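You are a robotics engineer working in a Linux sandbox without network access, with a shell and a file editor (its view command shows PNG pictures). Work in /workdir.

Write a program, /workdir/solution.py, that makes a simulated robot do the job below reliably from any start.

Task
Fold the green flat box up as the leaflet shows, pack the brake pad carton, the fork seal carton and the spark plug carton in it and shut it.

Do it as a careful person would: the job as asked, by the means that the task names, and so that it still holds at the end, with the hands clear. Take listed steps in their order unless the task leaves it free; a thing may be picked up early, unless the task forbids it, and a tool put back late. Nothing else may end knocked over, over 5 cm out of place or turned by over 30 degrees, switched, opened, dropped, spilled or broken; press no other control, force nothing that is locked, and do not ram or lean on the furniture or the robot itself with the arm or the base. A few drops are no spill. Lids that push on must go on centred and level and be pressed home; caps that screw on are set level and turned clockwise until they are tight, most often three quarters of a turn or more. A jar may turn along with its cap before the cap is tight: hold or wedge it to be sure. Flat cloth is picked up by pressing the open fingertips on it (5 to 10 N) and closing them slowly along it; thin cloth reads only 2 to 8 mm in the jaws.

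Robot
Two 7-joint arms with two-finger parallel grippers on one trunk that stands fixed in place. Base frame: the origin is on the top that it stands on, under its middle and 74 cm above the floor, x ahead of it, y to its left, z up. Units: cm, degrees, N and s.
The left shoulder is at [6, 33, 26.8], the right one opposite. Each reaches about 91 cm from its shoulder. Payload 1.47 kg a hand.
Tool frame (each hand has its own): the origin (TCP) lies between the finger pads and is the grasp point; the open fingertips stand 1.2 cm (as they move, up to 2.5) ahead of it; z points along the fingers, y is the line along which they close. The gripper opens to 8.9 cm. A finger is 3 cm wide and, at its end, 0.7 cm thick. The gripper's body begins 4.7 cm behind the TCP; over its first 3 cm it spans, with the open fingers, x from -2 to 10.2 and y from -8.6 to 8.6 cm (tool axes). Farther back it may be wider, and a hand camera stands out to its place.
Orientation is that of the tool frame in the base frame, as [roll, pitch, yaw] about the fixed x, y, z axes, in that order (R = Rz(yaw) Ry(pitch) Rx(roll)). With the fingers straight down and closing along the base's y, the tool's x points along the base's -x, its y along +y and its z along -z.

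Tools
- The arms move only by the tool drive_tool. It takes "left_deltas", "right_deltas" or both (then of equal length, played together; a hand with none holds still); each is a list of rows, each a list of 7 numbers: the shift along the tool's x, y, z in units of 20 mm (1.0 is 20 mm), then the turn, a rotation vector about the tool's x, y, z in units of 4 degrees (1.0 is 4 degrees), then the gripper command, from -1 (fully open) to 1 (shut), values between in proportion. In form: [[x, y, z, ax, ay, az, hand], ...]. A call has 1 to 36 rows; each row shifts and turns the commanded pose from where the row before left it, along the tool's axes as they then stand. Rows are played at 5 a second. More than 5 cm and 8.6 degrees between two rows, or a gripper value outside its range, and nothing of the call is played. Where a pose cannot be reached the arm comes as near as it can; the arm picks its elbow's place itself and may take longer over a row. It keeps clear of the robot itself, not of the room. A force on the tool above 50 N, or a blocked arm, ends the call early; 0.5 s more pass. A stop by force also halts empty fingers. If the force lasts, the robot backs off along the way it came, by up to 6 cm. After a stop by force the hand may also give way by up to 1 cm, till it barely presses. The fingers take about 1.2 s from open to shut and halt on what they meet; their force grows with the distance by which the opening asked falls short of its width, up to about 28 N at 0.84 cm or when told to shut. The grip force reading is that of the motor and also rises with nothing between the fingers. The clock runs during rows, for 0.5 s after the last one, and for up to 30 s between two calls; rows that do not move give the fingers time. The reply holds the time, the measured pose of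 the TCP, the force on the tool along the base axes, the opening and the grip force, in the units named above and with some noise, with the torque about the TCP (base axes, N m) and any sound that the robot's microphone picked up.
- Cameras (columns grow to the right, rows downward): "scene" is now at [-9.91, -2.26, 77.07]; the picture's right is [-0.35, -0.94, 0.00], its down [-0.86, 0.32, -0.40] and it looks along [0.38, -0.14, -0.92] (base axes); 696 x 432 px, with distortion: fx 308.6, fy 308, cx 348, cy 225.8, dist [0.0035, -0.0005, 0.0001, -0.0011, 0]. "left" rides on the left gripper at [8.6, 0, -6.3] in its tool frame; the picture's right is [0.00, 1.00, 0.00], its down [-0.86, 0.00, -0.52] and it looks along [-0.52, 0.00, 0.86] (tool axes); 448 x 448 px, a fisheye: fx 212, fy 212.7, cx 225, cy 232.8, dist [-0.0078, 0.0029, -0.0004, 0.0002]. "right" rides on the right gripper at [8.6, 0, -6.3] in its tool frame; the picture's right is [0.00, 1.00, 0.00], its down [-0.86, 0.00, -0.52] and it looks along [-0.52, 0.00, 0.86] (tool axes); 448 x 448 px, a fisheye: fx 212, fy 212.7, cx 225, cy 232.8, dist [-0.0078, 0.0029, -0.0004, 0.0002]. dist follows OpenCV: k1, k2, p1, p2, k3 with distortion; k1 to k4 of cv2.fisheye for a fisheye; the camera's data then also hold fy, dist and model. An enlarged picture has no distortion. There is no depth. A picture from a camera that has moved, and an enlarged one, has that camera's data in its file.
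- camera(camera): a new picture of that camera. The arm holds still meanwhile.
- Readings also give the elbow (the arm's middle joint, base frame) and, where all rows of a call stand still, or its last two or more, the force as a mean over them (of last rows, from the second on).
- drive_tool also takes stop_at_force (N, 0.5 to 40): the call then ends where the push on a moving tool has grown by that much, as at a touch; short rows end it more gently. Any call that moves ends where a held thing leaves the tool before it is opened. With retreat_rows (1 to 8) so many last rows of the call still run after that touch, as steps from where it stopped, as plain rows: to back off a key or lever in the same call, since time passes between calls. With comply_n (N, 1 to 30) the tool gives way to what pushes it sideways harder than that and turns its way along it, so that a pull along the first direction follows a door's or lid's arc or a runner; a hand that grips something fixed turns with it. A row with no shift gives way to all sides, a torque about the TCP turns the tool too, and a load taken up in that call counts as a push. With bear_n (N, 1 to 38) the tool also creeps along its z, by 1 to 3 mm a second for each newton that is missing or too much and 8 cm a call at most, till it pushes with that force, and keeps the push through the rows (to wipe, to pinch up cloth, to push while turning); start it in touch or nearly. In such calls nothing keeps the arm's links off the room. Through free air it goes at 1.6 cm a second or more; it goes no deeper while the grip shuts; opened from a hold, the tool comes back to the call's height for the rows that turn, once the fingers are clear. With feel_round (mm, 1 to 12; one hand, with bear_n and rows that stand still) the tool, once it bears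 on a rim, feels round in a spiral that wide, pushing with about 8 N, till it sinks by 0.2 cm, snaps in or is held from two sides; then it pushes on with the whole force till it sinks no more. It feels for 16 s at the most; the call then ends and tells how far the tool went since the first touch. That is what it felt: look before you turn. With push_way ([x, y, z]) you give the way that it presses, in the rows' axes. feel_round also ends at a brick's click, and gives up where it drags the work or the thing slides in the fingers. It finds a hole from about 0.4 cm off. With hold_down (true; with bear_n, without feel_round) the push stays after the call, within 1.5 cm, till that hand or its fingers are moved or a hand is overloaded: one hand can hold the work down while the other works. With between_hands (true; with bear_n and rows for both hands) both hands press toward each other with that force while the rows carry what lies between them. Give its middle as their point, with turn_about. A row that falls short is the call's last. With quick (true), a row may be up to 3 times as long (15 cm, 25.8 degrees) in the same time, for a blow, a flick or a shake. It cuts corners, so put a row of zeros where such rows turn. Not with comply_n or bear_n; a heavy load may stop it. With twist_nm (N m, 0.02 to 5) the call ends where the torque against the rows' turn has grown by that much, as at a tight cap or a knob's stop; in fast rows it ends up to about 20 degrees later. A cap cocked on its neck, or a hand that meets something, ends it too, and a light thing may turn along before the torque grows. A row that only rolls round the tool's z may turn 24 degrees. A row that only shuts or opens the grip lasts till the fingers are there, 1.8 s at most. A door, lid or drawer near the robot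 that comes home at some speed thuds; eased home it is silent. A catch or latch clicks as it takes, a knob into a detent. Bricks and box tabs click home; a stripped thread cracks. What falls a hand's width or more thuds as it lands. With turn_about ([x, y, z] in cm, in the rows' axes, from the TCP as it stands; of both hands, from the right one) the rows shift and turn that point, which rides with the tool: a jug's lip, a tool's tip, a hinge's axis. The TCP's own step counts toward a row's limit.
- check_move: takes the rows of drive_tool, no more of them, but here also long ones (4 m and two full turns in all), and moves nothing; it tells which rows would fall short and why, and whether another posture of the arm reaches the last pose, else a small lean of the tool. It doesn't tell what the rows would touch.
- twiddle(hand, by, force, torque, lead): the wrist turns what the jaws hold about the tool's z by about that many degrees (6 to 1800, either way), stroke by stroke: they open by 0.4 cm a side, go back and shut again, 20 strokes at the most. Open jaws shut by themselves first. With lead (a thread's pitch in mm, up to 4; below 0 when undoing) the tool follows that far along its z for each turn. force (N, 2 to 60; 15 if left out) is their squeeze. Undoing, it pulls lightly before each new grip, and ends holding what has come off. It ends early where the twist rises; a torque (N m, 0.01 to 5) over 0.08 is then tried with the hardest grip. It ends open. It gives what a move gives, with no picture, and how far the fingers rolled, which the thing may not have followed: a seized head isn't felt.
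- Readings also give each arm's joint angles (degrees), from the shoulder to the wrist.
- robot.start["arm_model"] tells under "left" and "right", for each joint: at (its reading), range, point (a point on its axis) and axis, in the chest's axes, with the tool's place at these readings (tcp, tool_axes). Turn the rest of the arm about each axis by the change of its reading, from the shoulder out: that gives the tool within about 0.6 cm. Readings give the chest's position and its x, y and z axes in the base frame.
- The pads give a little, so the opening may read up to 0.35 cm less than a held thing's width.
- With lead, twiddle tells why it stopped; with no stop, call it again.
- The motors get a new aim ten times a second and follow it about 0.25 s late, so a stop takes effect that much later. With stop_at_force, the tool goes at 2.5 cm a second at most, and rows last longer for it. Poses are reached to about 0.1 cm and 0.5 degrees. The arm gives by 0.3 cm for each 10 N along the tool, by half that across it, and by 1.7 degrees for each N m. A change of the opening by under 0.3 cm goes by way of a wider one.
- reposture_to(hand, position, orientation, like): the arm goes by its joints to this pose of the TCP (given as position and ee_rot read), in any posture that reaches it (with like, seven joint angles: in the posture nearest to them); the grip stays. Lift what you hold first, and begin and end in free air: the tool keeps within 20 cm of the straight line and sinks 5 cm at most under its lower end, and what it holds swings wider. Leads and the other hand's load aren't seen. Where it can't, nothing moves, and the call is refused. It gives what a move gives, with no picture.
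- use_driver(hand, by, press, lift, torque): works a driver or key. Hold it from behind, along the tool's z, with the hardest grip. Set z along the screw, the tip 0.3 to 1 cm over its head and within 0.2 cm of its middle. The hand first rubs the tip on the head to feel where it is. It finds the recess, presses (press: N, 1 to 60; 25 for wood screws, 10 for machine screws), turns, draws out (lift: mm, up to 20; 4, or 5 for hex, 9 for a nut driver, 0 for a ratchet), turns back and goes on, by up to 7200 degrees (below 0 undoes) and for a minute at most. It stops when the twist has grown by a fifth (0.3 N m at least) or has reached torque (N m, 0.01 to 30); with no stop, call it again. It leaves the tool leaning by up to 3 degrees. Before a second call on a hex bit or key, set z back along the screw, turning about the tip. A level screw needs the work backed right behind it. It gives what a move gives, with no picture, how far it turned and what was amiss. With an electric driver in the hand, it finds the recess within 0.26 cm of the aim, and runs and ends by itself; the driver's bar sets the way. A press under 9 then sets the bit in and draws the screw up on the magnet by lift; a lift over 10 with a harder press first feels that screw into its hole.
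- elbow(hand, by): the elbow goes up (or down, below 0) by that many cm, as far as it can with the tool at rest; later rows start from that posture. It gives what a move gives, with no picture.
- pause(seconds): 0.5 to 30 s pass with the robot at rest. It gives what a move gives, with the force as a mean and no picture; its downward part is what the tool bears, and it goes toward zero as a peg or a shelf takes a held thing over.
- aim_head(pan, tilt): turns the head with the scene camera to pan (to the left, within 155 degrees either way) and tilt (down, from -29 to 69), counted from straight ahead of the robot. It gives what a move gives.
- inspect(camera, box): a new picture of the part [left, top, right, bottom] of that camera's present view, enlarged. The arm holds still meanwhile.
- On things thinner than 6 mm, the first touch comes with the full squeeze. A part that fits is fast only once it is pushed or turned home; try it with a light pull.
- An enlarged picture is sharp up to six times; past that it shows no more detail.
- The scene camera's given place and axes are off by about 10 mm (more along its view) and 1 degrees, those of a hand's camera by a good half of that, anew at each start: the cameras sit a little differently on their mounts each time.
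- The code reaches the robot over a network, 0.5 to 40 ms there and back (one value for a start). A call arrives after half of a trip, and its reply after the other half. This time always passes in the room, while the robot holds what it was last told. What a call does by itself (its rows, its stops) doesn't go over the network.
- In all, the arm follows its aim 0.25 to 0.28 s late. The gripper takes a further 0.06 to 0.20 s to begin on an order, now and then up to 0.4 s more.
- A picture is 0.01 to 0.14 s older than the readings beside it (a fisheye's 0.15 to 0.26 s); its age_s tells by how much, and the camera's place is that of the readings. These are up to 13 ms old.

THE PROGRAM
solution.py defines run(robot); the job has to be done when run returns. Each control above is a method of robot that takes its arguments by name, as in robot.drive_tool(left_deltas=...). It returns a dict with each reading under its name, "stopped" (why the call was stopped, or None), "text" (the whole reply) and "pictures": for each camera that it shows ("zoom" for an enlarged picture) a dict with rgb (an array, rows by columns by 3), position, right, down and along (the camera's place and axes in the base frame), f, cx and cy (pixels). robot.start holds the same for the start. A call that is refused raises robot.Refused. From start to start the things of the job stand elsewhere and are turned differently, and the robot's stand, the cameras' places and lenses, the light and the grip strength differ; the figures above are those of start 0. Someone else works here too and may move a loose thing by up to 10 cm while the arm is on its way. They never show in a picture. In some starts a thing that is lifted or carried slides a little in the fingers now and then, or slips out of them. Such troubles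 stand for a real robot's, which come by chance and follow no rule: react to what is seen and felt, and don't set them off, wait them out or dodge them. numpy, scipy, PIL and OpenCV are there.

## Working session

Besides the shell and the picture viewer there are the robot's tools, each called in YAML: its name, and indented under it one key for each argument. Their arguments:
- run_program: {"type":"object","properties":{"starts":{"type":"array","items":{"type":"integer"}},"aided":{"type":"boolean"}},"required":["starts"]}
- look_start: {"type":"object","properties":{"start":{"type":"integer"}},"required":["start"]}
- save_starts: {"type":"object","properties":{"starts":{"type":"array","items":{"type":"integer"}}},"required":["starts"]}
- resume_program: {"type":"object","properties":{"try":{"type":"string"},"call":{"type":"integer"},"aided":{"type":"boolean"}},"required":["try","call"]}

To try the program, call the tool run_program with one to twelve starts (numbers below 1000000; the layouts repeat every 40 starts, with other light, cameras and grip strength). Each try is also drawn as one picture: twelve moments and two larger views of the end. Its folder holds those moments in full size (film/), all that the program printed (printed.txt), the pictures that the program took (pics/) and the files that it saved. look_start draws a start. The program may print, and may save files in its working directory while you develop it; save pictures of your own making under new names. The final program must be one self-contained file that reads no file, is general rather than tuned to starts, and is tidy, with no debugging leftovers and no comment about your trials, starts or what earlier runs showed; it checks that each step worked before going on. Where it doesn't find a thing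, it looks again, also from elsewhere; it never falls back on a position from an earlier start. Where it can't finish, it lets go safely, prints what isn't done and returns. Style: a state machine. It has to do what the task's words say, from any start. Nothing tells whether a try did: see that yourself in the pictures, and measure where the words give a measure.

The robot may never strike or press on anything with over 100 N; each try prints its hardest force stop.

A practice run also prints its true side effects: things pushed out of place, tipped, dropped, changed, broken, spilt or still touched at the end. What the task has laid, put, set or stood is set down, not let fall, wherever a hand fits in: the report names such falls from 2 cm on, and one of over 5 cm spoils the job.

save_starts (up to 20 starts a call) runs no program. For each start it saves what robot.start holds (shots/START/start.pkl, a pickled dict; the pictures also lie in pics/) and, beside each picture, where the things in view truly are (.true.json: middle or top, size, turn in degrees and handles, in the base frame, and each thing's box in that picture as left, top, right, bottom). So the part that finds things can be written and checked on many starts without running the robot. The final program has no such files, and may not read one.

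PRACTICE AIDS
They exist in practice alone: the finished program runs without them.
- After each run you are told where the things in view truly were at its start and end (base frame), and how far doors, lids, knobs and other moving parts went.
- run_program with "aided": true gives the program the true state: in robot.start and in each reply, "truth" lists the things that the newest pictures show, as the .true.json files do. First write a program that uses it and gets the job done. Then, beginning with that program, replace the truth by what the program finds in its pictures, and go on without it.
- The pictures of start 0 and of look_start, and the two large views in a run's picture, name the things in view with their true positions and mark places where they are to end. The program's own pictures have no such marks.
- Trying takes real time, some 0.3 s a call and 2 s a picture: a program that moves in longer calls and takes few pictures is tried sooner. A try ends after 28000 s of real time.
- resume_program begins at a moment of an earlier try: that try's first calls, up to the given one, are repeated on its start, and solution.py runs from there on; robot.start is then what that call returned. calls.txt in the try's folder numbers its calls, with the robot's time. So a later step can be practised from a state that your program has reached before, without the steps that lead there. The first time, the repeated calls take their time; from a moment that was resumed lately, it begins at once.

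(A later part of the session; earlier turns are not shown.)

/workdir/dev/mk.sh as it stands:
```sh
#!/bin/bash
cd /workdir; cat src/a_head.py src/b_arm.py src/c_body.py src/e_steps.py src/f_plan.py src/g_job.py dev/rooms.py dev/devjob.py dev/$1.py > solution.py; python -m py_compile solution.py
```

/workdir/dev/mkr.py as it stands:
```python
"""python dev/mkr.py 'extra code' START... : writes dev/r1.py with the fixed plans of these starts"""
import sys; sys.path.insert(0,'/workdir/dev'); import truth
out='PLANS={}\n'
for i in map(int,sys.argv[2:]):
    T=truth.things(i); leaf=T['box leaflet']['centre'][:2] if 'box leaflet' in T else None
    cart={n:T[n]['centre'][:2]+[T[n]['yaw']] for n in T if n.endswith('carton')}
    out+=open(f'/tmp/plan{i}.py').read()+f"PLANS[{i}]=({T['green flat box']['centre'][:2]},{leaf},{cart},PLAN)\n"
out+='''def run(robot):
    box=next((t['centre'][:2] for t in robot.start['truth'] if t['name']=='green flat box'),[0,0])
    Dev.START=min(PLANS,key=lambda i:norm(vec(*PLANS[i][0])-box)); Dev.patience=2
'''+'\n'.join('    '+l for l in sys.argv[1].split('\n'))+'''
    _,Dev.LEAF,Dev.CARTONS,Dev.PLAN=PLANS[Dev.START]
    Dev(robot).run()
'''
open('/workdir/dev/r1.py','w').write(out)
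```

```bash
cd /workdir; cat src/g_job.py
```

```text
# ---------------------------------------------------------------- the job

@dataclass(eq=False)
class Carton:
    name: str
    size: tuple             # length, width and height
    berth: tuple            # where it goes on the box's floor, lengthwise along X
    place: np.ndarray = None
    packed: bool = False

    def outline(self):
        length, width, _ = self.size
        return to_base(self.place, mirrored([(length / 2, -width / 2), (length / 2, width / 2)], 0))


class Job:
    """A state machine: each state is a method that gives the next one."""
    patience = 8

    def __init__(self, robot):
        self.body = Body(robot)
        self.cartons = [Carton('fork seal carton', (5., 5., 2.), (-5.2, 2.6)),
                        Carton('spark plug carton', (8.8, 2.5, 2.3), (3.2, 3.8)),
                        Carton('brake pad carton', (7.8, 5., 2.2), (1.7, -2.5))]
        self.place = self.chart = self.agenda = self.stance = self.held = None
        self.slack, self.done, self.setbacks = np.zeros(3), [], 0

    def run(self):
        state = self.survey
        while state:
            try:
                state = state()
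            except (Trouble, self.body.robot.Refused) as trouble:
                print(f'{state.__name__}: {trouble}')
                state = self.recover if state not in (self.recover, self.finish) else None

    # ------------------------------------------------------------ states

    def plan(self):
        if sum(len(steps) for _, steps in STAGES) == len(self.done):
            return self.finish
        self.agenda = self.chart.plan(self.done, self.place)
        step, way = self.agenda[0]
        if len(way) == 1 and self.choose(step).room > 0.5:
            return self.clear_way if self.in_the_way() else self.fold
        return self.clear_way if self.in_the_way() else self.slide

    def clear_way(self):
        """Set a carton aside that lies where the card is going to be."""
        self.let_go()
        carton = self.in_the_way()[0]
        self.transfer(carton, self.parking(carton), 0.)
        return self.plan

    def slide(self):
        """Slide the card to where the next step is done: under shut fingers while flat, later by a side."""
        self.let_go()
        step, corners = self.agenda[0]
        body = self.body
        if not self.done:
            corners = np.c_[corners[:, :2], np.full(len(corners), self.place[2])]
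        outline = next(outline for outline, steps in STAGES if step in steps)
        hand, grip, posture, count = self.best_grip(straightened(body.room, outline, [self.place, *corners]))
        body.travel({hand: posture})
        self.look([hand])
        way = straightened(body.room, outline, [self.place, *corners])[:count]
        poses = [placed(place, grip) for place in way]
        if self.done:
            body.move(hand, [(poses[0][0] + UP * 6, poses[0][1], 3.5), (*poses[0][:2], 3.5), poses[0]])
            body.move(hand, poses, 2)
            body.move(hand, [(None, None, 3.5)])
        else:
            self.bear_on(hand, poses[0], 11)
            for leg in np.array_split(np.diff(way, axis=0), len(way) // 8 + 1):
                body.shift(hand, leg.sum(0) * [1, 1, 0], 1.2)
                body.press(hand, [(-UP, 11)])
        body.rise(hand)
        self.place = way[-1]
        self.look([hand])
        return self.plan

    def fold(self):
        """Do the next step of the leaflet."""
        step = self.agenda[0][0]
        if step.hold is None:
            return self.pack
        if not self.stay_for(step):
            self.let_go()
            self.stance = stance = self.choose(step)
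            holder = OTHER[stance.worker]
            self.body.travel({holder: stance.hold_posture, stance.worker: stance.posture})
            planned = self.place
            self.look(HANDS)
            if norm(self.place[:2] - planned[:2]) > 2 or abs(wrap(self.place[2] - planned[2])) > 5:
                return self.plan
            self.bear_on(holder, fingers_at(to_base(self.place, step.hold), stance.hold), step.weight,
                         -step.brace * heading(self.place[2] + step.away))
            self.held = holder, step.hold
        self.slack = np.zeros(3)
        step.perform(self)
        self.check(step)
        self.done.append(step)
        return self.plan

    def pack(self):
        self.let_go()
        for carton in self.cartons:
            if not carton.packed:
                spot = to_base(self.place, vec(*carton.berth, 0))
                carton.packed = self.transfer(carton, [vec(*spot[:2], self.place[2])], CARD)
                return self.pack
        self.done.append(self.agenda[0][0])
        return self.plan

    def recover(self):
        self.let_go()
        self.setbacks += 1
        if self.setbacks > self.patience:
            return self.finish
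        return self.plan

    def finish(self):
        self.let_go()
        for _, steps in STAGES:
            for step in steps:
                if step not in self.done:
                    print('not done:', step.name)
        return None

    # ------------------------------------------------------------ hands on the card

    def choose(self, step):
        return stances(self.body, step, self.place[None], (0., 25., -25.))[0]

    def stay_for(self, step):
        """Bring the working hand to the next step while the other keeps its hold, if there is room for that."""
        if not self.held or norm(self.held[1] - step.hold) > 5.1:
            return False
        body, holder = self.body, self.held[0]
        worker, best = OTHER[holder], Stance()
        for variant, swivel in itertools.product(step.variants, (0., 25., -25.)):
            room, postures, balls = reach(body, worker, [placed(self.place, pose) for pose in step.keys(variant)], swivel)
            room = min(room, gap_between(balls, body.arms[holder].balls(body.joints(holder))).min() + 1.5)
            if room > best.room:
                best = Stance(room, worker, variant, postures[0])
        route = best.room > 2 and body.route(worker, best.posture, body.joints(holder))
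        if not route:
            return False
        for posture in route:
            body.swing(worker, posture)
        self.stance = best
        return body.press(holder, [(-UP, step.weight)])

    def bear_on(self, hand, pose, force, brace=np.zeros(2)):
        """Set shut fingers on the card and press it on the table, pushing aside with no more than the brace."""
        position, rotation, _ = pose
        position = position + UP * (np.abs(rotation[2, :2]) @ [1.5, TIP])
        self.body.move(hand, [(position + UP * CLEAR, rotation, 0.), (position + UP * 0.6, None, None)])
        self.body.shift(hand, self.body.lag(hand) - 1.1 * UP, 0.3)
        if not self.body.press(hand, [(-UP, force), (heading(0.), brace[0]), (heading(90.), brace[1])]) and self.body.force(hand)[2] < force / 2:
            raise Trouble('the card is not where it was seen')

    def let_go(self):
        for hand in sorted(HANDS, key=lambda hand: bool(self.held) and hand == self.held[0]):
            self.body.rise(hand)
        self.held = None

    def withdraw(self):
        """Draw the holding hand back along its fingers, and on out of the working hand's way."""
        body, holder = self.body, self.held[0]
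        self.held = None
        body.shift(holder, -12 * body.aim[holder][1][:, 2], 2)
        for posture in body.route(holder, body.home(holder), body.joints(OTHER[holder])) or []:
            body.swing(holder, posture)

    def approach(self, poses):
        """Bring the working hand through free air, and note by how much it falls short there."""
        self.work(poses, 3)
        self.slack = self.body.lag(self.stance.worker)

    def work(self, poses, step=1.):
        """Move the working hand through poses of the box frame."""
        poses = [placed(self.place, pose) for pose in poses]
        self.body.move(self.stance.worker, [(position + self.slack, *rest) for position, *rest in poses], step)

    def tip(self):
        """The middle between the working hand's fingertips, in the box frame."""
        position, rotation = self.body.pose(self.stance.worker)
        return from_base(self.place, position + rotation[:, 2] * finger_length(self.body.opening(self.stance.worker)))

    def best_grip(self, way):
        """The hand, grip and posture that take the card farthest along a way, and how far that is."""
        best = (0, 0), None
        for hand, arm in self.body.arms.items():
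            if self.done:
                sides = [np.sign(step.crease[0]) for step in self.done[:2]]
                grips = [fingers_at(vec(side * (SIDE_X + 0.2), y, 2.6), attitude(towards, lean, 180))
                         for side in sides for y in (3, -3) for towards in (90, -90) for lean in (0, 25)]
            else:
                inward = azimuth(arm.foot - way[0] * [1, 1, 0]) - way[0][2]
                grips = [fingers_at(vec(0, 6, CARD), attitude(inward, lean, camera))
                         for lean in (0, 25) for camera in (180, 90, -90)]
            for grip, spin in itertools.product(grips, (0, 360, -360)):
                poses = [placed(way[0], (grip[0] + UP * CLEAR, *grip[1:]))] + [placed(place, grip) for place in way[::2]]
                start = arm.guess(*poses[0][:2]) + spin * np.eye(7)[6]
                if abs(start[6]) > 340:
                    continue
                rooms, first = [], None
                for pose in poses:
                    (start,), slack = arm.follow([pose], q=start)
                    first = start if first is None else first
                    rooms.append(min(slack, self.body.room.clearance(arm.balls(start))))
                    if rooms[-1] < 0.5:
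                        break
                count = len(way) if rooms[-1] >= 0.5 else 2 * len(rooms) - 5
                merit = count, min(min(rooms), AMPLE) - abs(first[6] - self.body.joints(hand)[6]) / 200
                if count > 1 and merit > best[0]:
                    best = merit, (hand, grip, first, count + 4 * (count == len(way)))
        if best[1] is None:
            raise Trouble('no arm can slide the box on')
        return best[1]

    # ------------------------------------------------------------ cartons

    def swept(self):
        """Points of the table that the card, or the fingers beside it, are going to pass over."""
        points, place = [], self.place
        for step, corners in self.agenda:
            outline = next(outline for outline, steps in STAGES if step in steps)
            way = straightened(self.body.room, outline, [place, *corners])
            points.append(to_base(way[::2, None], np.r_[outline, outline * 0.6, outline * 0.2]).reshape(-1, 3))
            points.append(to_base(way[-1], np.array([outline[0], *step.grounded])))
            place = corners[-1]
        return np.concatenate(points)[:, :2]

    def in_the_way(self):
        swept = self.swept()
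        return [carton for carton in self.cartons if not carton.packed and distances(carton.outline()[:, :2], swept).min() < 3]

    def parking(self, carton):
        """Free places for a carton, from which it can be packed later; the best come first."""
        body = self.body
        step, corners = next(entry for entry in self.agenda if entry[0].hold is None)
        packer = stances(body, step, corners[-1:])[0].worker
        spots = np.stack(np.meshgrid(np.arange(0, 70, 3.), np.arange(-80, 80, 3.), [0.]), -1).reshape(-1, 3)
        others = np.array([other.place[:2] for other in self.cartons if other is not carton])
        far = norm(spots - body.arms[packer].foot)
        room = np.min([body.room.inside(spots) - 6, body.room.distance(spots + UP) - 10, far - 24, 64 - far,
                       distances(spots[:, :2], self.swept()).min(1) - 9, distances(spots[:, :2], others).min(1) - 13], 0)
        order = np.argsort(norm(spots[:, :2] - carton.place[:2]) - 8 * np.minimum(room, 3))
        return [vec(*spots[i, :2], yaw) for i in order if room[i] > -2 for yaw in (carton.place[2], carton.place[2] + 90)][:120]

    def grasps(self, carton, place, level):
        """Poses that hold a carton across its width."""
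        length, width, _ = carton.size
        sides = (0, 180) if length - width > 1 else (0, 90, 180, 270)
        return [placed(place, fingers_at(vec(0, 0, level + 0.45 + 1.5 * sin(lean)), attitude(side, lean, 180), width))
                for lean in (0, 20) for side in sides]

    def carriage(self, carton, goals, level):
        """The hand and the grasp that take a carton to the first of the goals that can be reached."""
        def room(hand, pose):
            free, postures, _ = reach(self.body, hand, [(pose[0] + UP * (CLEAR + 3), pose[1]), pose])
            return min(free, AMPLE), postures[0]
        others = np.concatenate([other.outline() for other in self.cartons if other is not carton])[:, :2]
        picks = []
        for hand in HANDS:
            for i, pose in enumerate(self.grasps(carton, carton.place, 0)):
                fingers = pose[0] + np.outer([-1, 1], pose[1][:, 1]) * (pose[2] / 2 + 2)
                free, posture = room(hand, pose)
                free = min(free, 2 * distances(fingers[:, :2], others).min() - 2) - abs(pose[1][2, 0]) * 3
                picks.append((free, hand, i, posture))
        for least in (2, 0, -2):
            for goal in goals:
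                for free, hand, i, posture in sorted(picks, key=lambda pick: -pick[0]):
                    if free < least:
                        break
                    for flip in (0, 180):
                        free, arrival = room(hand, self.grasps(carton, goal + [0, 0, flip], level)[i])
                        if free >= least:
                            return hand, i, posture, goal + [0, 0, flip], arrival
        raise Trouble(f'no arm can take the {carton.name} where it has to go')

    def transfer(self, carton, goals, level):
        """Pick a carton up and set it down at one of the goals; tells whether it was still where it had been seen."""
        body, width = self.body, carton.size[1]
        hand, i, posture, goal, arrival = self.carriage(carton, goals, level)
        body.travel({hand: posture})
        for height, allowed in ((3.5, 3), (0.6, 1.5)):
            known = carton.place
            self.look_at(carton, hand)
            if norm(carton.place[:2] - known[:2]) > allowed or abs(carton.place[2] - known[2]) > 20:
                return False
            position, rotation, _ = self.grasps(carton, carton.place, 0)[i]
            body.move(hand, [(position + UP * 3.5, rotation, width + 2.8), (position + UP * height, None, None)])
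        body.move(hand, [(position + body.lag(hand), None, width + 1.4), (None, None, 0.)], carrying=True)
        if abs(body.opening(hand) - width) > 0.7:
            raise Trouble(f'the {carton.name} is not in the fingers')
        body.rise(hand, CLEAR + 3)
        self.log_weight(hand)
        body.travel({hand: arrival})
        position, rotation, _ = self.grasps(carton, goal, level)[i]
        body.move(hand, [(position + UP * 8, rotation, None), (position + UP, None, None)], carrying=True)
        body.shift(hand, body.lag(hand) - 1.1 * UP, 0.5, carrying=True)
        body.move(hand, [(None, None, width + 0.8), (None, None, None)])
        body.rise(hand)
        carton.place = goal
        return True
```

```bash
cd /workdir; cat dev/devjob.py dev/rooms.py dev/fake.py dev/tplan.py dev/truth.py dev/cam.py dev/mont.py; ls /tmp/*.py /tmp/*.pkl
```

```text
import pickle,time
T0=time.time()
np.set_printoptions(precision=2, suppress=True, linewidth=220)
ALL=[s for _,ss in STAGES for s in ss]
def short(n): return ''.join(w[0] for w in n.split()).upper()
class Dev(Job):
    n=0; MAXCALLS=900; MAXTIME=2000; rep=[]; patience=0; START=0; DONE=[]; PLAN=None; STOP=None; LEAF=None
    def __init__(s,robot):
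        super().__init__(robot); s.T={}; s.note(robot.start); call=s.body.call; s.shots=[]
        def c(tool,**k):
            r=call(tool,**k); s.note(r); s.n+=1
            if s.n>s.MAXCALLS or time.time()-T0>s.MAXTIME: raise SystemExit('too many calls')
            if r.get('stopped'): print('   STOP',r['stopped'][11:85])
            for l in r['text'].split('\n'):
                if any(w in l for w in ('sound','click','heard','thud')): print('   SOUND',l[:100])
            if r.get('pictures'):
                pickle.dump(dict(pictures=r['pictures'],truth=dict(s.T),now=r.get('truth'),reading={k:v for k,v in s.body.reading.items() if k not in('pictures','truth')},done=[x.name for x in s.done]),open(f'shot{len(s.shots):03d}.pkl','wb')); s.shots.append(0)
            return r
        s.body.call=c
    def note(s,r):
        for t in r.get('truth') or []: s.T[t['name']]=t
    def at(s,n): t=s.T[n]; return vec(*t['centre'][:2],t['yaw'])
    def survey(s):
        s.done=[x for n in s.DONE for x in ALL if short(x.name)==n]
        s.body.room=dev_room(s.START,s.body,s.LEAF)
        if s.done or 'green flat box' not in s.T:
            for h in ('scene','left','right'): s.body.call('camera',camera=h)
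        s.place=s.at('green flat box')
        for c in s.cartons:
            c.place=s.at(c.name) if c.name in s.T else vec(*s.CARTONS[c.name])
            c.packed='C' in s.DONE
        if s.PLAN:
            class Fixed:
                def plan(_,done,place):
                    out=[]
                    for n,way in s.PLAN:
                        x=next(x for x in ALL if short(x.name)==n)
                        if x in done: continue
                        way=np.array(way,float)
                        if not out and norm(way[-1,:2]-place[:2])<2.5 and abs(wrap(way[-1,2]-place[2]))<6: way=way[-1:]
                        out.append((x,way))
                    return out
            s.chart=Fixed()
        else: s.chart=Chart(s.body,s.place[2])
        return s.plan
    def plan(s):
        if s.done and short(s.done[-1].name)==s.STOP: return None
        n=super().plan(); s.rep=s.rep+[(n.__name__,len(s.done))]
        if s.rep.count(s.rep[-1])>4: raise SystemExit('loop')
        print(f"t{s.body.reading['clock']:.0f} #{s.n} ==",n.__name__,s.agenda[0][0].name if s.agenda else '',s.place); return n
    def look(s,hands):
        for h in hands: s.body.call('camera',camera=h)
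        p=s.at('green flat box'); s.place=vec(*p[:2],s.place[2]+wrap(p[2]-s.place[2]))
    def look_at(s,c,h):
        s.body.call('camera',camera=h); p=s.at(c.name); c.place=vec(*p[:2],c.place[2]+wrap(p[2]-c.place[2]))
    def check(s,step): pass
    def log_weight(s,h): s.body.call('pause',seconds=1.5); print('   weight',s.body.force(h))
    def angles(s):
        b=s.T['green flat box']
        return f"{b['centre']} {b['yaw']:.0f} t{b['tilt']} "+' '.join(f"{short(n[15:])}={t['now']:.0f}" for n,t in sorted(s.T.items()) if 'now' in t and abs(t['now'])>0.9)
    def log(s,tag):
        h=s.stance.worker; R=turn(UP,-s.place[2])
        print(f"  {tag:8s} t{s.body.reading['clock']:.0f} {h[0]} tip{s.tip()} F{(R@s.body.force(h)).round(1)} H{(R@s.body.force(OTHER[h])).round(0)} w{s.body.opening(h)} |",s.angles())

def ticket(tag):
    import os
    for i in range(99):
        try: os.mkdir(f'/tmp/ticket_{tag}_{i}'); return i
        except FileExistsError: pass
def dev_room(i,body,leaf=None):
    feet=[a.foot for a in body.arms.values()]
    if i in (0,11,23,25): return Room(-45.,vec(-100,-25),vec(62,55),vec(56,2.9,-45),feet)
    if i in (7,9): return Room(90.,vec(-100,-54),vec(58,26),vec(-13,30,90),feet)
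    if i in (15,16,19,24,27,31,36): return Room(90.,vec(-100,-47),vec(42,30),vec(-19,14,90),feet)
    if i==12: return Room(45.,vec(-60,-32),vec(105,48),vec(33,77,45),feet)
    return Room(-45.,vec(-70,-25),vec(90,55),vec(*(leaf or (68,-12)),-45),feet)
"""Kinematic dry run of the whole state machine: python dev/fake.py START..."""
import sys,time,os,pickle; sys.path.insert(0,'/workdir/dev')
import truth
exec(''.join(open(f'/workdir/src/{n}.py').read() for n in('a_head','b_arm','c_body','e_steps','f_plan','g_job'))+open('/workdir/dev/rooms.py').read())
np.set_printoptions(precision=0,suppress=True,linewidth=200)
def short(n): return ''.join(w[0] for w in n.split()).upper()
class Fake:
    class Refused(Exception): pass
    def __init__(s,i):
        s.start=truth.start(i); s.arms={h:Arm(s.start,h) for h in HANDS}; s.q={h:np.array(s.start[h+'_joint angles'],float) for h in HANDS}
        s.aim={h:s.arms[h].frames(s.q[h])[:2] for h in HANDS}; s.w={h:8.9 for h in HANDS}; s.t=0; s.worst=[]; s.tag=''; s.grasp=None; s.n=0
    def reply(s):
        r={'stopped':None,'clock':s.t}; s.n+=1
        for h in HANDS:
            p,R=s.arms[h].frames(s.q[h])[:2]
            r.update({h+'_position':p,h+'_ee_rot':Rotation.from_matrix(R).as_euler('xyz',degrees=True),h+'_force':[0,0,20],h+'_gripper_width':max(s.w[h],s.grasp or 0),h+'_joint angles':s.q[h]})
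        return r
    def check(s,h,miss=0):
        b=s.arms[h].balls(s.q[h]); g=gap_between(b,s.arms[OTHER[h]].balls(s.q[OTHER[h]])); c=s.room.clearance(b)
        lim=np.minimum(s.q[h]-s.arms[h].low,s.arms[h].high-s.q[h]).min()
        if g<-1.5 or c<-0.5 or miss>0.3 or lim<0: s.worst.append((s.tag,h,round(float(g),1),round(float(c),1),round(float(miss),1),round(float(lim))))
    def reposture_to(s,hand,position,orientation,like):
        like=np.array(like); d=np.abs(like-s.q[hand]).max(); s.t+=1+d/45
        for q in np.linspace(s.q[hand],like,6)[1:]: s.q[hand]=q; s.check(hand)
        s.aim[hand]=s.arms[hand].frames(like)[:2]; return s.reply()
    def drive_tool(s,left_deltas=None,right_deltas=None,**k):
        for h,rows in (('left',left_deltas),('right',right_deltas)):
            for j,r in enumerate(rows or []):
                p,R=s.aim[h]; assert norm(np.array(r[:3]))*2<=5 and norm(np.array(r[3:6]))*4<=8.6
                s.aim[h]=p+R@np.array(r[:3])*2,R@Rotation.from_rotvec(np.array(r[3:6])*4,degrees=True).as_matrix(); s.w[h]=(1-r[6])*4.45
                if j%3==2 or j==len(rows)-1: s.q[h],miss=s.arms[h].solve(*s.aim[h],s.q[h]); s.check(h,miss)
                s.t+=0.2
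        s.t+=0.5; return s.reply()
    def pause(s,seconds): s.t+=seconds; return s.reply()
class Dry(Job):
    patience=0
    def survey(s):
        i=s.i; T=truth.things(i); at=lambda n:vec(*T[n]['centre'][:2],T[n]['yaw'])
        s.body.room=s.body.robot.room=dev_room(i,s.body,T['box leaflet']['centre'][:2] if 'box leaflet' in T else None)
        s.place=at('green flat box'); s.body.press=lambda *a,**k:True
        for c in s.cartons: c.place=at(c.name)
        f=f'/tmp/chart{i}.pkl'; t=time.time()
        if os.path.exists(f):
            d=pickle.load(open(f,'rb')); ch=Chart.__new__(Chart); ch.__dict__=d; ch.body=s.body; ch.costs={x:d['costs'][x.name] for _,ss in STAGES for x in ss}
        else:
            ch=Chart(s.body,s.place[2]); pickle.dump({**ch.__dict__,'body':None,'costs':{x.name:c for x,c in ch.costs.items()}},open(f,'wb'))
        s.chart=ch; s.out=f'start {i} {s.place} chart {time.time()-t:.0f}s:'; s.k=0; return s.plan
    def plan(s):
        n=super().plan(); s.k+=1; assert s.k<40,s.out
        s.body.robot.tag=n.__name__+' '+short(s.agenda[0][0].name)
        if n==s.fold: s.out+=' '+short(s.agenda[0][0].name)
        elif n==s.slide: s.out+=f' ->{s.agenda[0][1][-1]}'
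        return n
    def transfer(s,c,goals,level):
        s.body.robot.grasp=c.size[1]; r=super().transfer(c,goals,level); s.body.robot.grasp=None
        if not level: s.out+=f' {c.name[0]}{c.place[:2]}'
        return r
    def bear_on(s,*a): s.out+='.'; super().bear_on(*a)
    def look(s,hands): pass
    def look_at(s,c,h): pass
    def check(s,step): pass
    def log(s,t): pass
    def log_weight(s,h): pass
def bite(self,job):
    job.approach([self.pose(job.stance.variant, self.length + 1.2, z, 0) for z in (0.7,)]); job.body.robot.t+=12; return 99
Fold.bite=bite; Fold.resisted=lambda *a:True
if __name__=='__main__':
  for i in map(int,sys.argv[1:]):
    t=time.time(); r=Fake(i); j=Dry(r); j.i=i; j.run()
    w={}
    for x in r.worst: w[x[:2]]=min(w.get(x[:2],x),x,key=lambda y:min(y[2],y[3],-y[4],y[5]))
    print(j.out,f'| done {len(j.done)} robot {r.t:.0f}s calls {r.n} cpu {time.time()-t:.0f}s',list(w.values()),flush=True)
import sys,time; sys.path.insert(0,'/workdir/dev')
import truth
exec(''.join(open(f'/workdir/src/{n}.py').read() for n in('a_head','b_arm','c_body','e_steps','f_plan'))+open('/workdir/dev/rooms.py').read())
np.set_printoptions(precision=0,suppress=True,linewidth=200)
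class R: pass
for i in map(int,sys.argv[1:]):
    r=R(); r.start=truth.start(i); T=truth.things(i); b=Body(r); b.room=dev_room(i,b,T['box leaflet']['centre'][:2] if 'box leaflet' in T else None)
    t=time.time(); box=T['green flat box']; ch=Chart(b,box['yaw']); t1=time.time()
    try: pl=ch.plan([],vec(*box['centre'][:2],box['yaw']))
    except Trouble as e: print(i,e,{s.name:int(np.isfinite(c).sum()) for s,c in ch.costs.items()}); continue
    o=f"start {i} {box['centre'][:2]} {box['yaw']} {t1-t:.0f}s {time.time()-t1:.0f}s"
    for s,way in pl:
        st=stances(b,s,way[-1:])[0]
        if len(way)>1: o+=f'\n   -> {way[-1]} ({len(way)})'
        o+=f" {''.join(w[0] for w in s.name.split()).upper()}:{st.worker[0]}{st.room:.1f}"
    print(o,flush=True)
    open(f'/tmp/plan{i}.py','w').write('PLAN='+repr([(''.join(w[0] for w in s.name.split()).upper(),way.tolist()) for s,way in pl])+'\n')
import json,pickle,numpy as np
def things(i):
    T={}
    for c in ['scene','left','right']:
        for t in json.load(open(f'/workdir/shots/{i}/pics/000_{c}.true.json'))['things']: T[t['name']]=t
    return T
def start(i): return pickle.load(open(f'/workdir/shots/{i}/start.pkl','rb'))
def Rz(a):
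    a=np.radians(a); c,s=np.cos(a),np.sin(a); return np.array([[c,-s,0],[s,c,0],[0,0,1]])
import numpy as np, cv2, json
from PIL import Image
def load(path):
    p=json.load(open(path[:-4]+'.json')); p['rgb']=np.array(Image.open(path).convert('RGB')); return p
def project(p,P):
    P=np.asarray(P,float)-np.array(p['position'])
    x=P@np.array(p['right']); y=P@np.array(p['down']); z=P@np.array(p['along'])
    f=p['f']; fy=p.get('fy',f)
    if p.get('model')=='fisheye':
        r=np.hypot(x,y); th=np.arctan2(r,z); k=p['dist']
        td=th*(1+k[0]*th**2+k[1]*th**4+k[2]*th**6+k[3]*th**8); s=td/np.maximum(r,1e-9)
        u,v=x*s,y*s; ok=th<1.1
    else:
        ok=z>1; z=np.maximum(z,1e-3); u,v=x/z,y/z
        if 'dist' in p:
            k1,k2,p1,p2,k3=p['dist']; r2=u*u+v*v; ok&=r2<3; g=1+k1*r2+k2*r2**2+k3*r2**3
            u,v=u*g+2*p1*u*v+p2*(r2+2*u*u), v*g+p1*(r2+2*v*v)+2*p2*u*v
    return np.stack([p['cx']+f*u,p['cy']+fy*v],-1),ok
def ortho(p,c,yaw,xr,yr,res,z=0.):
    xs=np.arange(xr[0],xr[1],res); ys=np.arange(yr[1],yr[0],-res)
    X,Y=np.meshgrid(xs,ys); a=np.radians(yaw)
    P=np.stack([c[0]+X*np.cos(a)-Y*np.sin(a),c[1]+X*np.sin(a)+Y*np.cos(a),X*0+z],-1)
    uv,ok=project(p,P); uv[~ok]=-10
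    return cv2.remap(p['rgb'],uv[...,0].astype('f4'),uv[...,1].astype('f4'),cv2.INTER_CUBIC)
import sys
from PIL import Image, ImageDraw
def mont(files, out, cols=3, size=None, labels=None):
    ims=[Image.open(f).convert('RGB') if isinstance(f,str) else f for f in files]
    if size: ims=[i.resize(size, Image.LANCZOS) for i in ims]
    w=max(i.width for i in ims); h=max(i.height for i in ims)
    rows=(len(ims)+cols-1)//cols
    M=Image.new('RGB',(w*cols,h*rows))
    for k,i in enumerate(ims):
        M.paste(i,((k%cols)*w,(k//cols)*h))
        if labels: ImageDraw.Draw(M).text(((k%cols)*w+3,(k//cols)*h+3),str(labels[k]),fill=(255,255,0))
    M.save(out)
if __name__=='__main__':
    mont(sys.argv[3:],sys.argv[1],int(sys.argv[2]),labels=[f.split('/')[-1] for f in sys.argv[3:]])
/tmp/chart11.pkl
/tmp/dbg1.py
/tmp/plan11.py
/tmp/plan31.py
/tmp/plan8.py
/tmp/t2.py
```

```bash
cd /workdir; export OMP_NUM_THREADS=1 OPENBLAS_NUM_THREADS=1
sed -i 's/np.meshgrid(np.arange(0, 70, 3.), np.arange(-80, 80, 3.), \[0.\])/np.meshgrid(np.arange(12, 70, 3.), np.arange(-81, 82, 3.), [0.])/' src/g_job.py
cat /tmp/plan8.py | cut -c1-600; echo; cat /tmp/plan11.py | cut -c1-900; timeout 500 python dev/fake.py 11
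```

```text
PLAN=[('RS', [[45.0, -57.0, -42.0], [45.0, -54.0, -42.0], [45.0, -51.0, -42.0], [42.0, -48.0, -42.0], [39.0, -45.0, -42.0], [36.0, -42.0, -42.0]]), ('LS', [[36.0, -42.0, -42.0], [36.0, -42.0, -52.0], [36.0, -42.0, -62.0], [36.0, -42.0, -72.0], [36.0, -42.0, -82.0]]), ('RFE', [[36.0, -42.0, -82.0]]), ('RBE', [[36.0, -42.0, -82.0]]), ('LFE', [[36.0, -42.0, -82.0], [36.0, -39.0, -82.0], [36.0, -39.0, -92.0], [36.0, -36.0, -92.0], [36.0, -33.0, -92.0], [36.0, -33.0, -102.0], [36.0, -30.0, -102.0], [36.0, -30.0, -112.0], [36.0, -27.0, -112.0], [36.0, -27.0, -122.0], [36.0, -24.0, -122.0], [36.0, -2

PLAN=[('LS', [[33.0, -33.0, -69.0]]), ('RS', [[33.0, -33.0, -69.0], [33.0, -33.0, -79.0], [33.0, -33.0, -89.0], [33.0, -30.0, -89.0], [33.0, -27.0, -89.0], [33.0, -27.0, -99.0], [33.0, -24.0, -99.0], [33.0, -24.0, -109.0], [33.0, -24.0, -119.0], [33.0, -24.0, -129.0], [33.0, -24.0, -139.0], [33.0, -24.0, -149.0], [33.0, -24.0, -159.0], [33.0, -24.0, -169.0], [33.0, -24.0, -179.0], [33.0, -24.0, -189.0], [33.0, -24.0, -199.0], [36.0, -27.0, -199.0], [36.0, -27.0, -209.0], [39.0, -30.0, -209.0], [39.0, -30.0, -219.0], [42.0, -30.0, -219.0], [42.0, -30.0, -229.0]]), ('LFE', [[42.0, -30.0, -229.0]]), ('RFE', [[42.0, -30.0, -229.0]]), ('LBE', [[42.0, -30.0, -229.0]]), ('RBE', [[42.0, -30.0, -229.0]]), ('FW', [[42.0, -30.0, -229.0], [42.0, -30.0, -219.0], [39.0, -27.0, -219.0], [39.0, -27.0, -209.0], [39.0, -27.0, -199.0], [36.0, -24.0, -199.0], [36.0, -24.0, -189.0], [33.0, -21.0, -189.0], [3
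clear_way: no arm can take the brake pad carton where it has to go
not done: left side
not done: right side
not done: left front ear
not done: right front ear
not done: left back ear
not done: right back ear
not done: front wall
not done: left lid wing
not done: right lid wing
not done: lid flap
not done: cartons
not done: lid
start 11 [ 32. -32. -69.] chart 0s: f[33. 27.] | done 0 robot 23s calls 10 cpu 5s []
```

```bash
cd /workdir; export OMP_NUM_THREADS=1 OPENBLAS_NUM_THREADS=1
python dev/mkr.py "pass" 8; dev/mk.sh r1
```

```text
(no output)
```

run_program:
  starts: [8,48]
  aided: true

```text
start 8: the program ran to its end; ended at 525 s after 356 calls; force stops 0; side effects: none; picture: runs/044_start8/film.png
truly, at the start (base frame, cm): green flat box middle [45.3, -57.2, 0.2], turned -42.0 degrees; brake pad carton middle [38.1, -23.2, 1.1], turned 88.0 degrees; green flat box inside top [45.4, -57.1, 0.3], turned -42.0 degrees; fork seal carton middle [49.4, -25.4, 1.0], turned -25.0 degrees; spark plug carton middle [31.3, -40.5, 1.2], turned 74.0 degrees; green flat box inner wall middle [34.6, -69.1, 0.2], turned to 0.0 degrees (shut 90.0, open 0.0); green flat box left front ear middle [29.2, -57.1, 0.2], turned to -0.0 degrees (shut 90.0, open 0.0); green flat box wall top middle [36.4, -67.1, 0.2], turned to -0.0 degrees (shut 90.0, open 0.0); green flat box front wall middle [38.2, -65.1, 0.2], turned to -0.0 degrees (shut 90.0, open 0.0); box leaflet middle [75.3, -17.6, 13.3], turned -45.0 degrees; green flat box left lid wing middle [51.1, -34.3, 0.2], turned to 0.0 degrees (shut 90.0, open 0.0); green flat box left side middle [36.3, -49.1, 0.2], turned to 0.0 degrees (shut 90.0, open 0.0); green flat box right front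 ear middle [47.0, -73.3, 0.2], turned to -0.0 degrees (shut 90.0, open 0.0); green flat box left back ear middle [43.4, -41.3, 0.2], turned to 0.0 degrees (shut 90.0, open 0.0); green flat box lid flap middle [65.6, -34.8, 0.2], turned to 0.0 degrees (shut 90.0, open 0.0)
truly, at the end (base frame, cm): green flat box middle [35.7, -23.3, 0.2], turned -142.0 degrees; brake pad carton middle [33.2, 14.9, 1.1], turned 88.0 degrees; green flat box inside top [35.8, -23.5, 0.3], turned -142.0 degrees; fork seal carton middle [45.2, 3.0, 1.0], turned -25.0 degrees; spark plug carton middle [21.0, 3.0, 1.2], turned 74.0 degrees; green flat box inner wall middle [25.8, -10.8, 0.2], turned to -0.0 degrees (shut 90.0, open 0.0); green flat box left back ear middle [46.6, -25.2, 2.9], turned to 82.4 degrees (shut 90.0, open 0.0); green flat box wall top middle [27.4, -12.9, 0.2], turned to -0.0 degrees (shut 90.0, open 0.0); green flat box right back ear middle [35.0, -34.3, 2.9], turned to 82.4 degrees (shut 90.0, open 0.0); green flat box left side middle [43.6, -17.1, 2.5], turned to 81.1 degrees (shut 90.0, open 0.0); green flat box back wall middle [42.3, -31.6, 0.2], turned to 0.0 degrees (shut 90.0, open 0.0); green flat box front wall middle [29.1, -15.0, 0.2], turned to 0.1 degrees (shut 90.0, open 0.0); green flat box right side middle [27.9, -29.6, 2.5], turned to 81.6 degrees (shut 90.0, open 0.0); green flat box left front ear middle [36.3, -12.5, 3.0], turned to 83.6 degrees (shut 90.0, open 0.0); green flat box right front ear middle [25.0, -21.4, 3.0], turned to 82.8 degrees (shut 90.0, open 0.0); green flat box lid middle [48.5, -39.5, 0.2], turned to -0.0 degrees (shut 90.0, open 0.0)
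truly, parts that move: green flat box inner wall turns from 90 (shut) to 0 (open) degrees: 0 at the start, 0 to 0.4 on the way, -0 at the end; green flat box left front ear turns from 90 (shut) to 0 (open) degrees: -0 at the start, -13.4 to 145.9 on the way, 83.6 at the end; green flat box wall top turns from 90 (shut) to 0 (open) degrees: -0 at the start, -0.1 to 0.3 on the way, -0 at the end; green flat box front wall turns from 90 (shut) to 0 (open) degrees: -0 at the start, -0 to 0.3 on the way, 0.1 at the end; green flat box left lid wing turns from 90 (shut) to 0 (open) degrees: 0 at the start, 0 to 0.1 on the way, 0.1 at the end; green flat box left side turns from 90 (shut) to 0 (open) degrees: 0 at the start, 0 to 141 on the way, 81.1 at the end; green flat box right front ear turns from 90 (shut) to 0 (open) degrees: -0 at the start, -19.7 to 145 on the way, 82.8 at the end; green flat box left back ear turns from 90 (shut) to 0 (open) degrees: 0 at the start, -13.4 to 143.8 on the way, 82.4 at the end
    4.89] F[-0.4  0.  -0.3] H[-1.  3. 14.] w0.0 | [36.0, -23.7, 0.2] -142 t0 LBE=82 LFE=84 LS=81 RBE=82 RFE=83 RS=82
  let go   t443 r tip[ -0.06 -21.4    4.77] F[ 0.  -0.6  0.2] H[ 0.  3. 14.] w0.0 | [36.0, -23.7, 0.2] -142 t0 LBE=82 LFE=84 LS=81 RBE=82 RFE=83 RS=82
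  felt 55  t451 r tip[ -0.01 -14.2    7.13] F[ 0.  -0.1  0. ] H[ 0.  3. 14.] w0.0 | [36.0, -23.7, 0.2] -142 t0 LBE=82 LFE=84 LS=81 RBE=82 RFE=83 RS=82
fold: the front wall did not come off the table
t454 #304 == fold front wall [  36.05  -23.67 -142.  ]
  edge     t469 r tip[  0.05 -18.75  -0.01] F[ 2.6 -5.   3. ] H[ 0.  5. 15.] w0.0 | [35.9, -23.6, 0.2] -142 t0 LBE=82 LFE=84 LS=81 RBE=82 RFE=83 RS=82
  prised   t473 r tip[  0.08 -15.83   4.93] F[0.1 0.2 0. ] H[-1.  5. 16.] w0.0 | [35.9, -23.6, 0.2] -142 t0 LBE=82 LFE=84 LS=81 RBE=82 RFE=83 RS=82
  let go   t474 r tip[  0.15 -21.25   4.79] F[-0.5 -0.8  0.5] H[-1.  1. 15.] w0.0 | [35.9, -23.6, 0.2] -142 t0 LBE=82 LFE=84 LS=81 RBE=82 RFE=83 RS=82
  felt 55  t482 r tip[  0.12 -14.15   7.  ] F[ 0.4 -0.  -0.2] H[-0.  1. 16.] w0.0 | [35.9, -23.6, 0.2] -142 t0 LBE=82 LFE=84 LS=81 RBE=82 RFE=83 RS=82
  edge     t488 r tip[ -0.23 -18.89   0.01] F[ 0.4 -4.4  3.7] H[-1.  1. 16.] w0.0 | [35.9, -23.6, 0.2] -142 t0 LBE=82 LFE=84 LS=81 RBE=82 RFE=83 RS=82
  prised   t492 r tip[ -0.22 -16.09   4.99] F[ 0.7 -0.4 -0.6] H[-1.  2. 16.] w0.0 | [35.9, -23.6, 0.2] -142 t0 LBE=82 LFE=84 LS=81 RBE=82 RFE=83 RS=82
  let go   t493 r tip[ -0.06 -21.2    4.99] F[-1.1  0.4  0.5] H[-0.  1. 16.] w0.0 | [35.9, -23.6, 0.2] -142 t0 LBE=82 LFE=84 LS=81 RBE=82 RFE=83 RS=82
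  felt 55  t501 r tip[ -0.15 -14.27   7.  ] F[ 0.1  0.1 -0.1] H[-0.  2. 15.] w0.0 | [35.9, -23.6, 0.2] -142 t0 LBE=82 LFE=84 LS=81 RBE=82 RFE=83 RS=82
  edge     t509 r tip[ -0.07 -18.81  -0.02] F[ 1.4 -5.3  1.4] H[-0.  3. 16.] w0.0 | [35.9, -23.6, 0.2] -142 t0 LBE=82 LFE=84 LS=81 RBE=82 RFE=83 RS=82
  prised   t513 r tip[ -0.13 -16.09   5.02] F[-1.2 -0.1  0.2] H[ 0.  2. 15.] w0.0 | [35.9, -23.6, 0.2] -142 t0 LBE=82 LFE=84 LS=81 RBE=82 RFE=83 RS=82
  let go   t514 r tip[ -0.18 -21.21   5.19] F[ 0.1 -0.2  0.4] H[-1.  2. 15.] w0.0 | [35.9, -23.6, 0.2] -142 t0 LBE=82 LFE=84 LS=81 RBE=82 RFE=83 RS=82
  felt 55  t521 r tip[  0.1  -14.2    7.03] F[-0.4  0.9 -0.9] H[-1.  2. 15.] w0.0 | [35.9, -23.6, 0.2] -142 t0 LBE=82 LFE=84 LS=81 RBE=82 RFE=83 RS=82
fold: the front wall did not come off the table
not done: front wall
not done: left lid wing
not done: right lid wing
not done: lid flap
not done: cartons
not done: lid

start 48: the program ran to its end; ended at 452 s after 308 calls; force stops 2, the hardest at 50 N; side effects: none; picture: runs/044_start48/film.png
truly, at the start (base frame, cm): green flat box middle [45.3, -57.2, 0.2], turned -42.0 degrees; brake pad carton middle [38.1, -23.2, 1.1], turned 88.0 degrees; green flat box inside top [45.4, -57.1, 0.3], turned -42.0 degrees; fork seal carton middle [49.4, -25.4, 1.0], turned -25.0 degrees; spark plug carton middle [31.3, -40.5, 1.2], turned 74.0 degrees; green flat box left back ear middle [43.4, -41.3, 0.2], turned to 0.0 degrees (shut 90.0, open 0.0); green flat box left side middle [36.4, -49.1, 0.2], turned to 0.0 degrees (shut 90.0, open 0.0); green flat box left lid wing middle [51.1, -34.3, 0.2], turned to 0.0 degrees (shut 90.0, open 0.0); green flat box back wall middle [52.4, -49.4, 0.2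], turned to -0.0 degrees (shut 90.0, open 0.0); green flat box left front ear middle [29.2, -57.1, 0.2], turned to -0.0 degrees (shut 90.0, open 0.0); green flat box lid middle [59.1, -41.9, 0.2], turned to 0.0 degrees (shut 90.0, open 0.0); green flat box front wall middle [38.2, -65.1, 0.2], turned to -0.0 degrees (shut 90.0, open 0.0); green flat box wall top middle [36.4, -67.1, 0.2], turned to -0.0 degrees (shut 90.0, open 0.0); green flat box lid flap middle [65.6, -34.8, 0.2], turned to 0.0 degrees (shut 90.0, open 0.0); box leaflet middle [75.3, -17.6, 13.3], turned -45.0 degrees; green flat box inner wall middle [34.6, -69.1, 0.2], turned to 0.0 degrees (shut 90.0, open 0.0)
truly, at the end (base frame, cm): green flat box middle [36.0, -23.9, 0.2], turned -142.0 degrees; brake pad carton middle [33.1, 15.0, 1.1], turned 88.0 degrees; green flat box inside top [36.1, -24.0, 0.3], turned -142.0 degrees; fork seal carton middle [44.9, 3.1, 1.0], turned -25.0 degrees; spark plug carton middle [21.1, 3.3, 1.2], turned 74.0 degrees; green flat box inner wall middle [26.1, -11.3, 0.2], turned to 0.1 degrees (shut 90.0, open 0.0); green flat box left back ear middle [46.9, -25.8, 2.9], turned to 82.6 degrees (shut 90.0, open 0.0); green flat box wall top middle [27.8, -13.4, 0.2], turned to 0.0 degrees (shut 90.0, open 0.0); green flat box right back ear middle [35.3, -34.8, 2.9], turned to 82.2 degrees (shut 90.0, open 0.0); green flat box left side middle [43.9, -17.7, 2.5], turned to 81.1 degrees (shut 90.0, open 0.0); green flat box back wall middle [42.5, -32.2, 0.2], turned to 0.0 degrees (shut 90.0, open 0.0); green flat box front wall middle [29.5, -15.6, 0.2], turned to 0.1 degrees (shut 90.0, open 0.0); green flat box right side middle [28.2, -30.0, 2.5],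 turned to 82.3 degrees (shut 90.0, open 0.0); green flat box left front ear middle [36.7, -13.1, 3.0], turned to 85.5 degrees (shut 90.0, open 0.0); green flat box right front ear middle [25.3, -21.8, 2.9], turned to 81.1 degrees (shut 90.0, open 0.0); green flat box lid middle [48.7, -40.1, 0.2], turned to -0.0 degrees (shut 90.0, open 0.0)
truly, parts that move: green flat box left back ear turns from 90 (shut) to 0 (open) degrees: 0 at the start, -13.6 to 144.3 on the way, 82.6 at the end; green flat box left side turns from 90 (shut) to 0 (open) degrees: 0 at the start, 0 to 141.1 on the way, 81.1 at the end; green flat box left lid wing turns from 90 (shut) to 0 (open) degrees: 0 at the start, 0 to 0.1 on the way, 0.1 at the end; green flat box back wall turns from 90 (shut) to 0 (open) degrees: -0 at the start, -0.3 to 0.1 on the way, 0 at the end; green flat box left front ear turns from 90 (shut) to 0 (open) degrees: -0 at the start, -13.6 to 147.8 on the way, 85.5 at the end; green flat box lid turns from 90 (shut) to 0 (open) degrees: 0 at the start, -0.1 to 0.2 on the way, -0 at the end; green flat box front wall turns from 90 (shut) to 0 (open) degrees: -0 at the start, -0 to 0.3 on the way, 0.1 at the end; green flat box wall top turns from 90 (shut) to 0 (open) degrees: -0 at the start, -0 to 0.2 on the way, 0 at the end
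opped in row 3 (right hand): the force on the tool passed its limit at 50 N (the readings are from after the stop); the commanded pose is now the measured one
t368 #241 == fold front wall [  36.08  -24.07 -142.  ]
   STOP row 3 (right hand): the force on the tool passed its limit at 50 N (the re
fold: stopped in row 3 (right hand): the force on the tool passed its limit at 50 N (the readings are from after the stop); the commanded pose is now the measured one
t383 #256 == fold front wall [  36.1  -24.1 -142. ]
  edge     t397 r tip[ -0.12 -18.82  -0.01] F[-0.5 -4.3  3. ] H[ 0.  3. 13.] w0.01 | [36.1, -24.1, 0.2] -142 t0 LBE=83 LFE=86 LS=81 RBE=82 RFE=81 RS=82
  prised   t401 r tip[ -0.14 -16.17   4.88] F[0.5 0.1 0.5] H[ 1.  3. 13.] w0.01 | [36.1, -24.1, 0.2] -142 t0 LBE=83 LFE=86 LS=81 RBE=82 RFE=81 RS=82
  let go   t402 r tip[ -0.18 -21.28   4.88] F[ 0.3 -1.2 -0.2] H[ 1.  3. 14.] w0.01 | [36.1, -24.1, 0.2] -142 t0 LBE=83 LFE=86 LS=81 RBE=82 RFE=81 RS=82
  felt 55  t410 r tip[  0.28 -14.14   6.93] F[ 0.2 -0.5  0.3] H[ 2.  3. 15.] w0.01 | [36.1, -24.1, 0.2] -142 t0 LBE=83 LFE=86 LS=81 RBE=82 RFE=81 RS=82
  edge     t415 r tip[ -0.06 -18.89   0.01] F[ 1.8 -5.3  1.5] H[ 0.  2. 14.] w0.01 | [36.1, -24.1, 0.2] -142 t0 LBE=83 LFE=86 LS=81 RBE=82 RFE=81 RS=82
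  prised   t419 r tip[ -0.09 -15.98   5.02] F[-0.6  0.6 -0.4] H[-1.  2. 13.] w0.01 | [36.1, -24.1, 0.2] -142 t0 LBE=83 LFE=86 LS=81 RBE=82 RFE=81 RS=82
  let go   t420 r tip[ -0.23 -21.24   5.03] F[-0.4 -0.4 -0.4] H[ 1.  2. 13.] w0.01 | [36.1, -24.1, 0.2] -142 t0 LBE=83 LFE=86 LS=81 RBE=82 RFE=81 RS=82
  felt 55  t427 r tip[ -0.01 -14.22   7.06] F[0.7 0.1 0. ] H[ 0.  2. 13.] w0.01 | [36.1, -24.1, 0.2] -142 t0 LBE=83 LFE=86 LS=81 RBE=82 RFE=81 RS=82
  edge     t436 r tip[ -0.17 -18.84  -0.03] F[ 2.2 -3.7  4.1] H[-1.  2. 14.] w0.01 | [36.1, -24.1, 0.2] -142 t0 LBE=83 LFE=86 LS=81 RBE=82 RFE=81 RS=82
  prised   t440 r tip[ -0.17 -16.11   4.87] F[0.9 0.3 0.7] H[ 0.  2. 14.] w0.01 | [36.1, -24.1, 0.2] -142 t0 LBE=83 LFE=86 LS=81 RBE=82 RFE=81 RS=82
  let go   t441 r tip[  0.22 -21.33   5.14] F[-0.5  0.3  0. ] H[-0.  2. 14.] w0.01 | [36.1, -24.1, 0.2] -142 t0 LBE=83 LFE=86 LS=81 RBE=82 RFE=81 RS=82
  felt 55  t448 r tip[ -0.01 -14.34   7.14] F[ 0.8 -0.3  0. ] H[-0.  2. 14.] w0.01 | [36.1, -24.1, 0.2] -142 t0 LBE=83 LFE=86 LS=81 RBE=82 RFE=81 RS=82
fold: the front wall did not come off the table
not done: front wall
not done: left lid wing
not done: right lid wing
not done: lid flap
not done: cartons
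not done: lid
```

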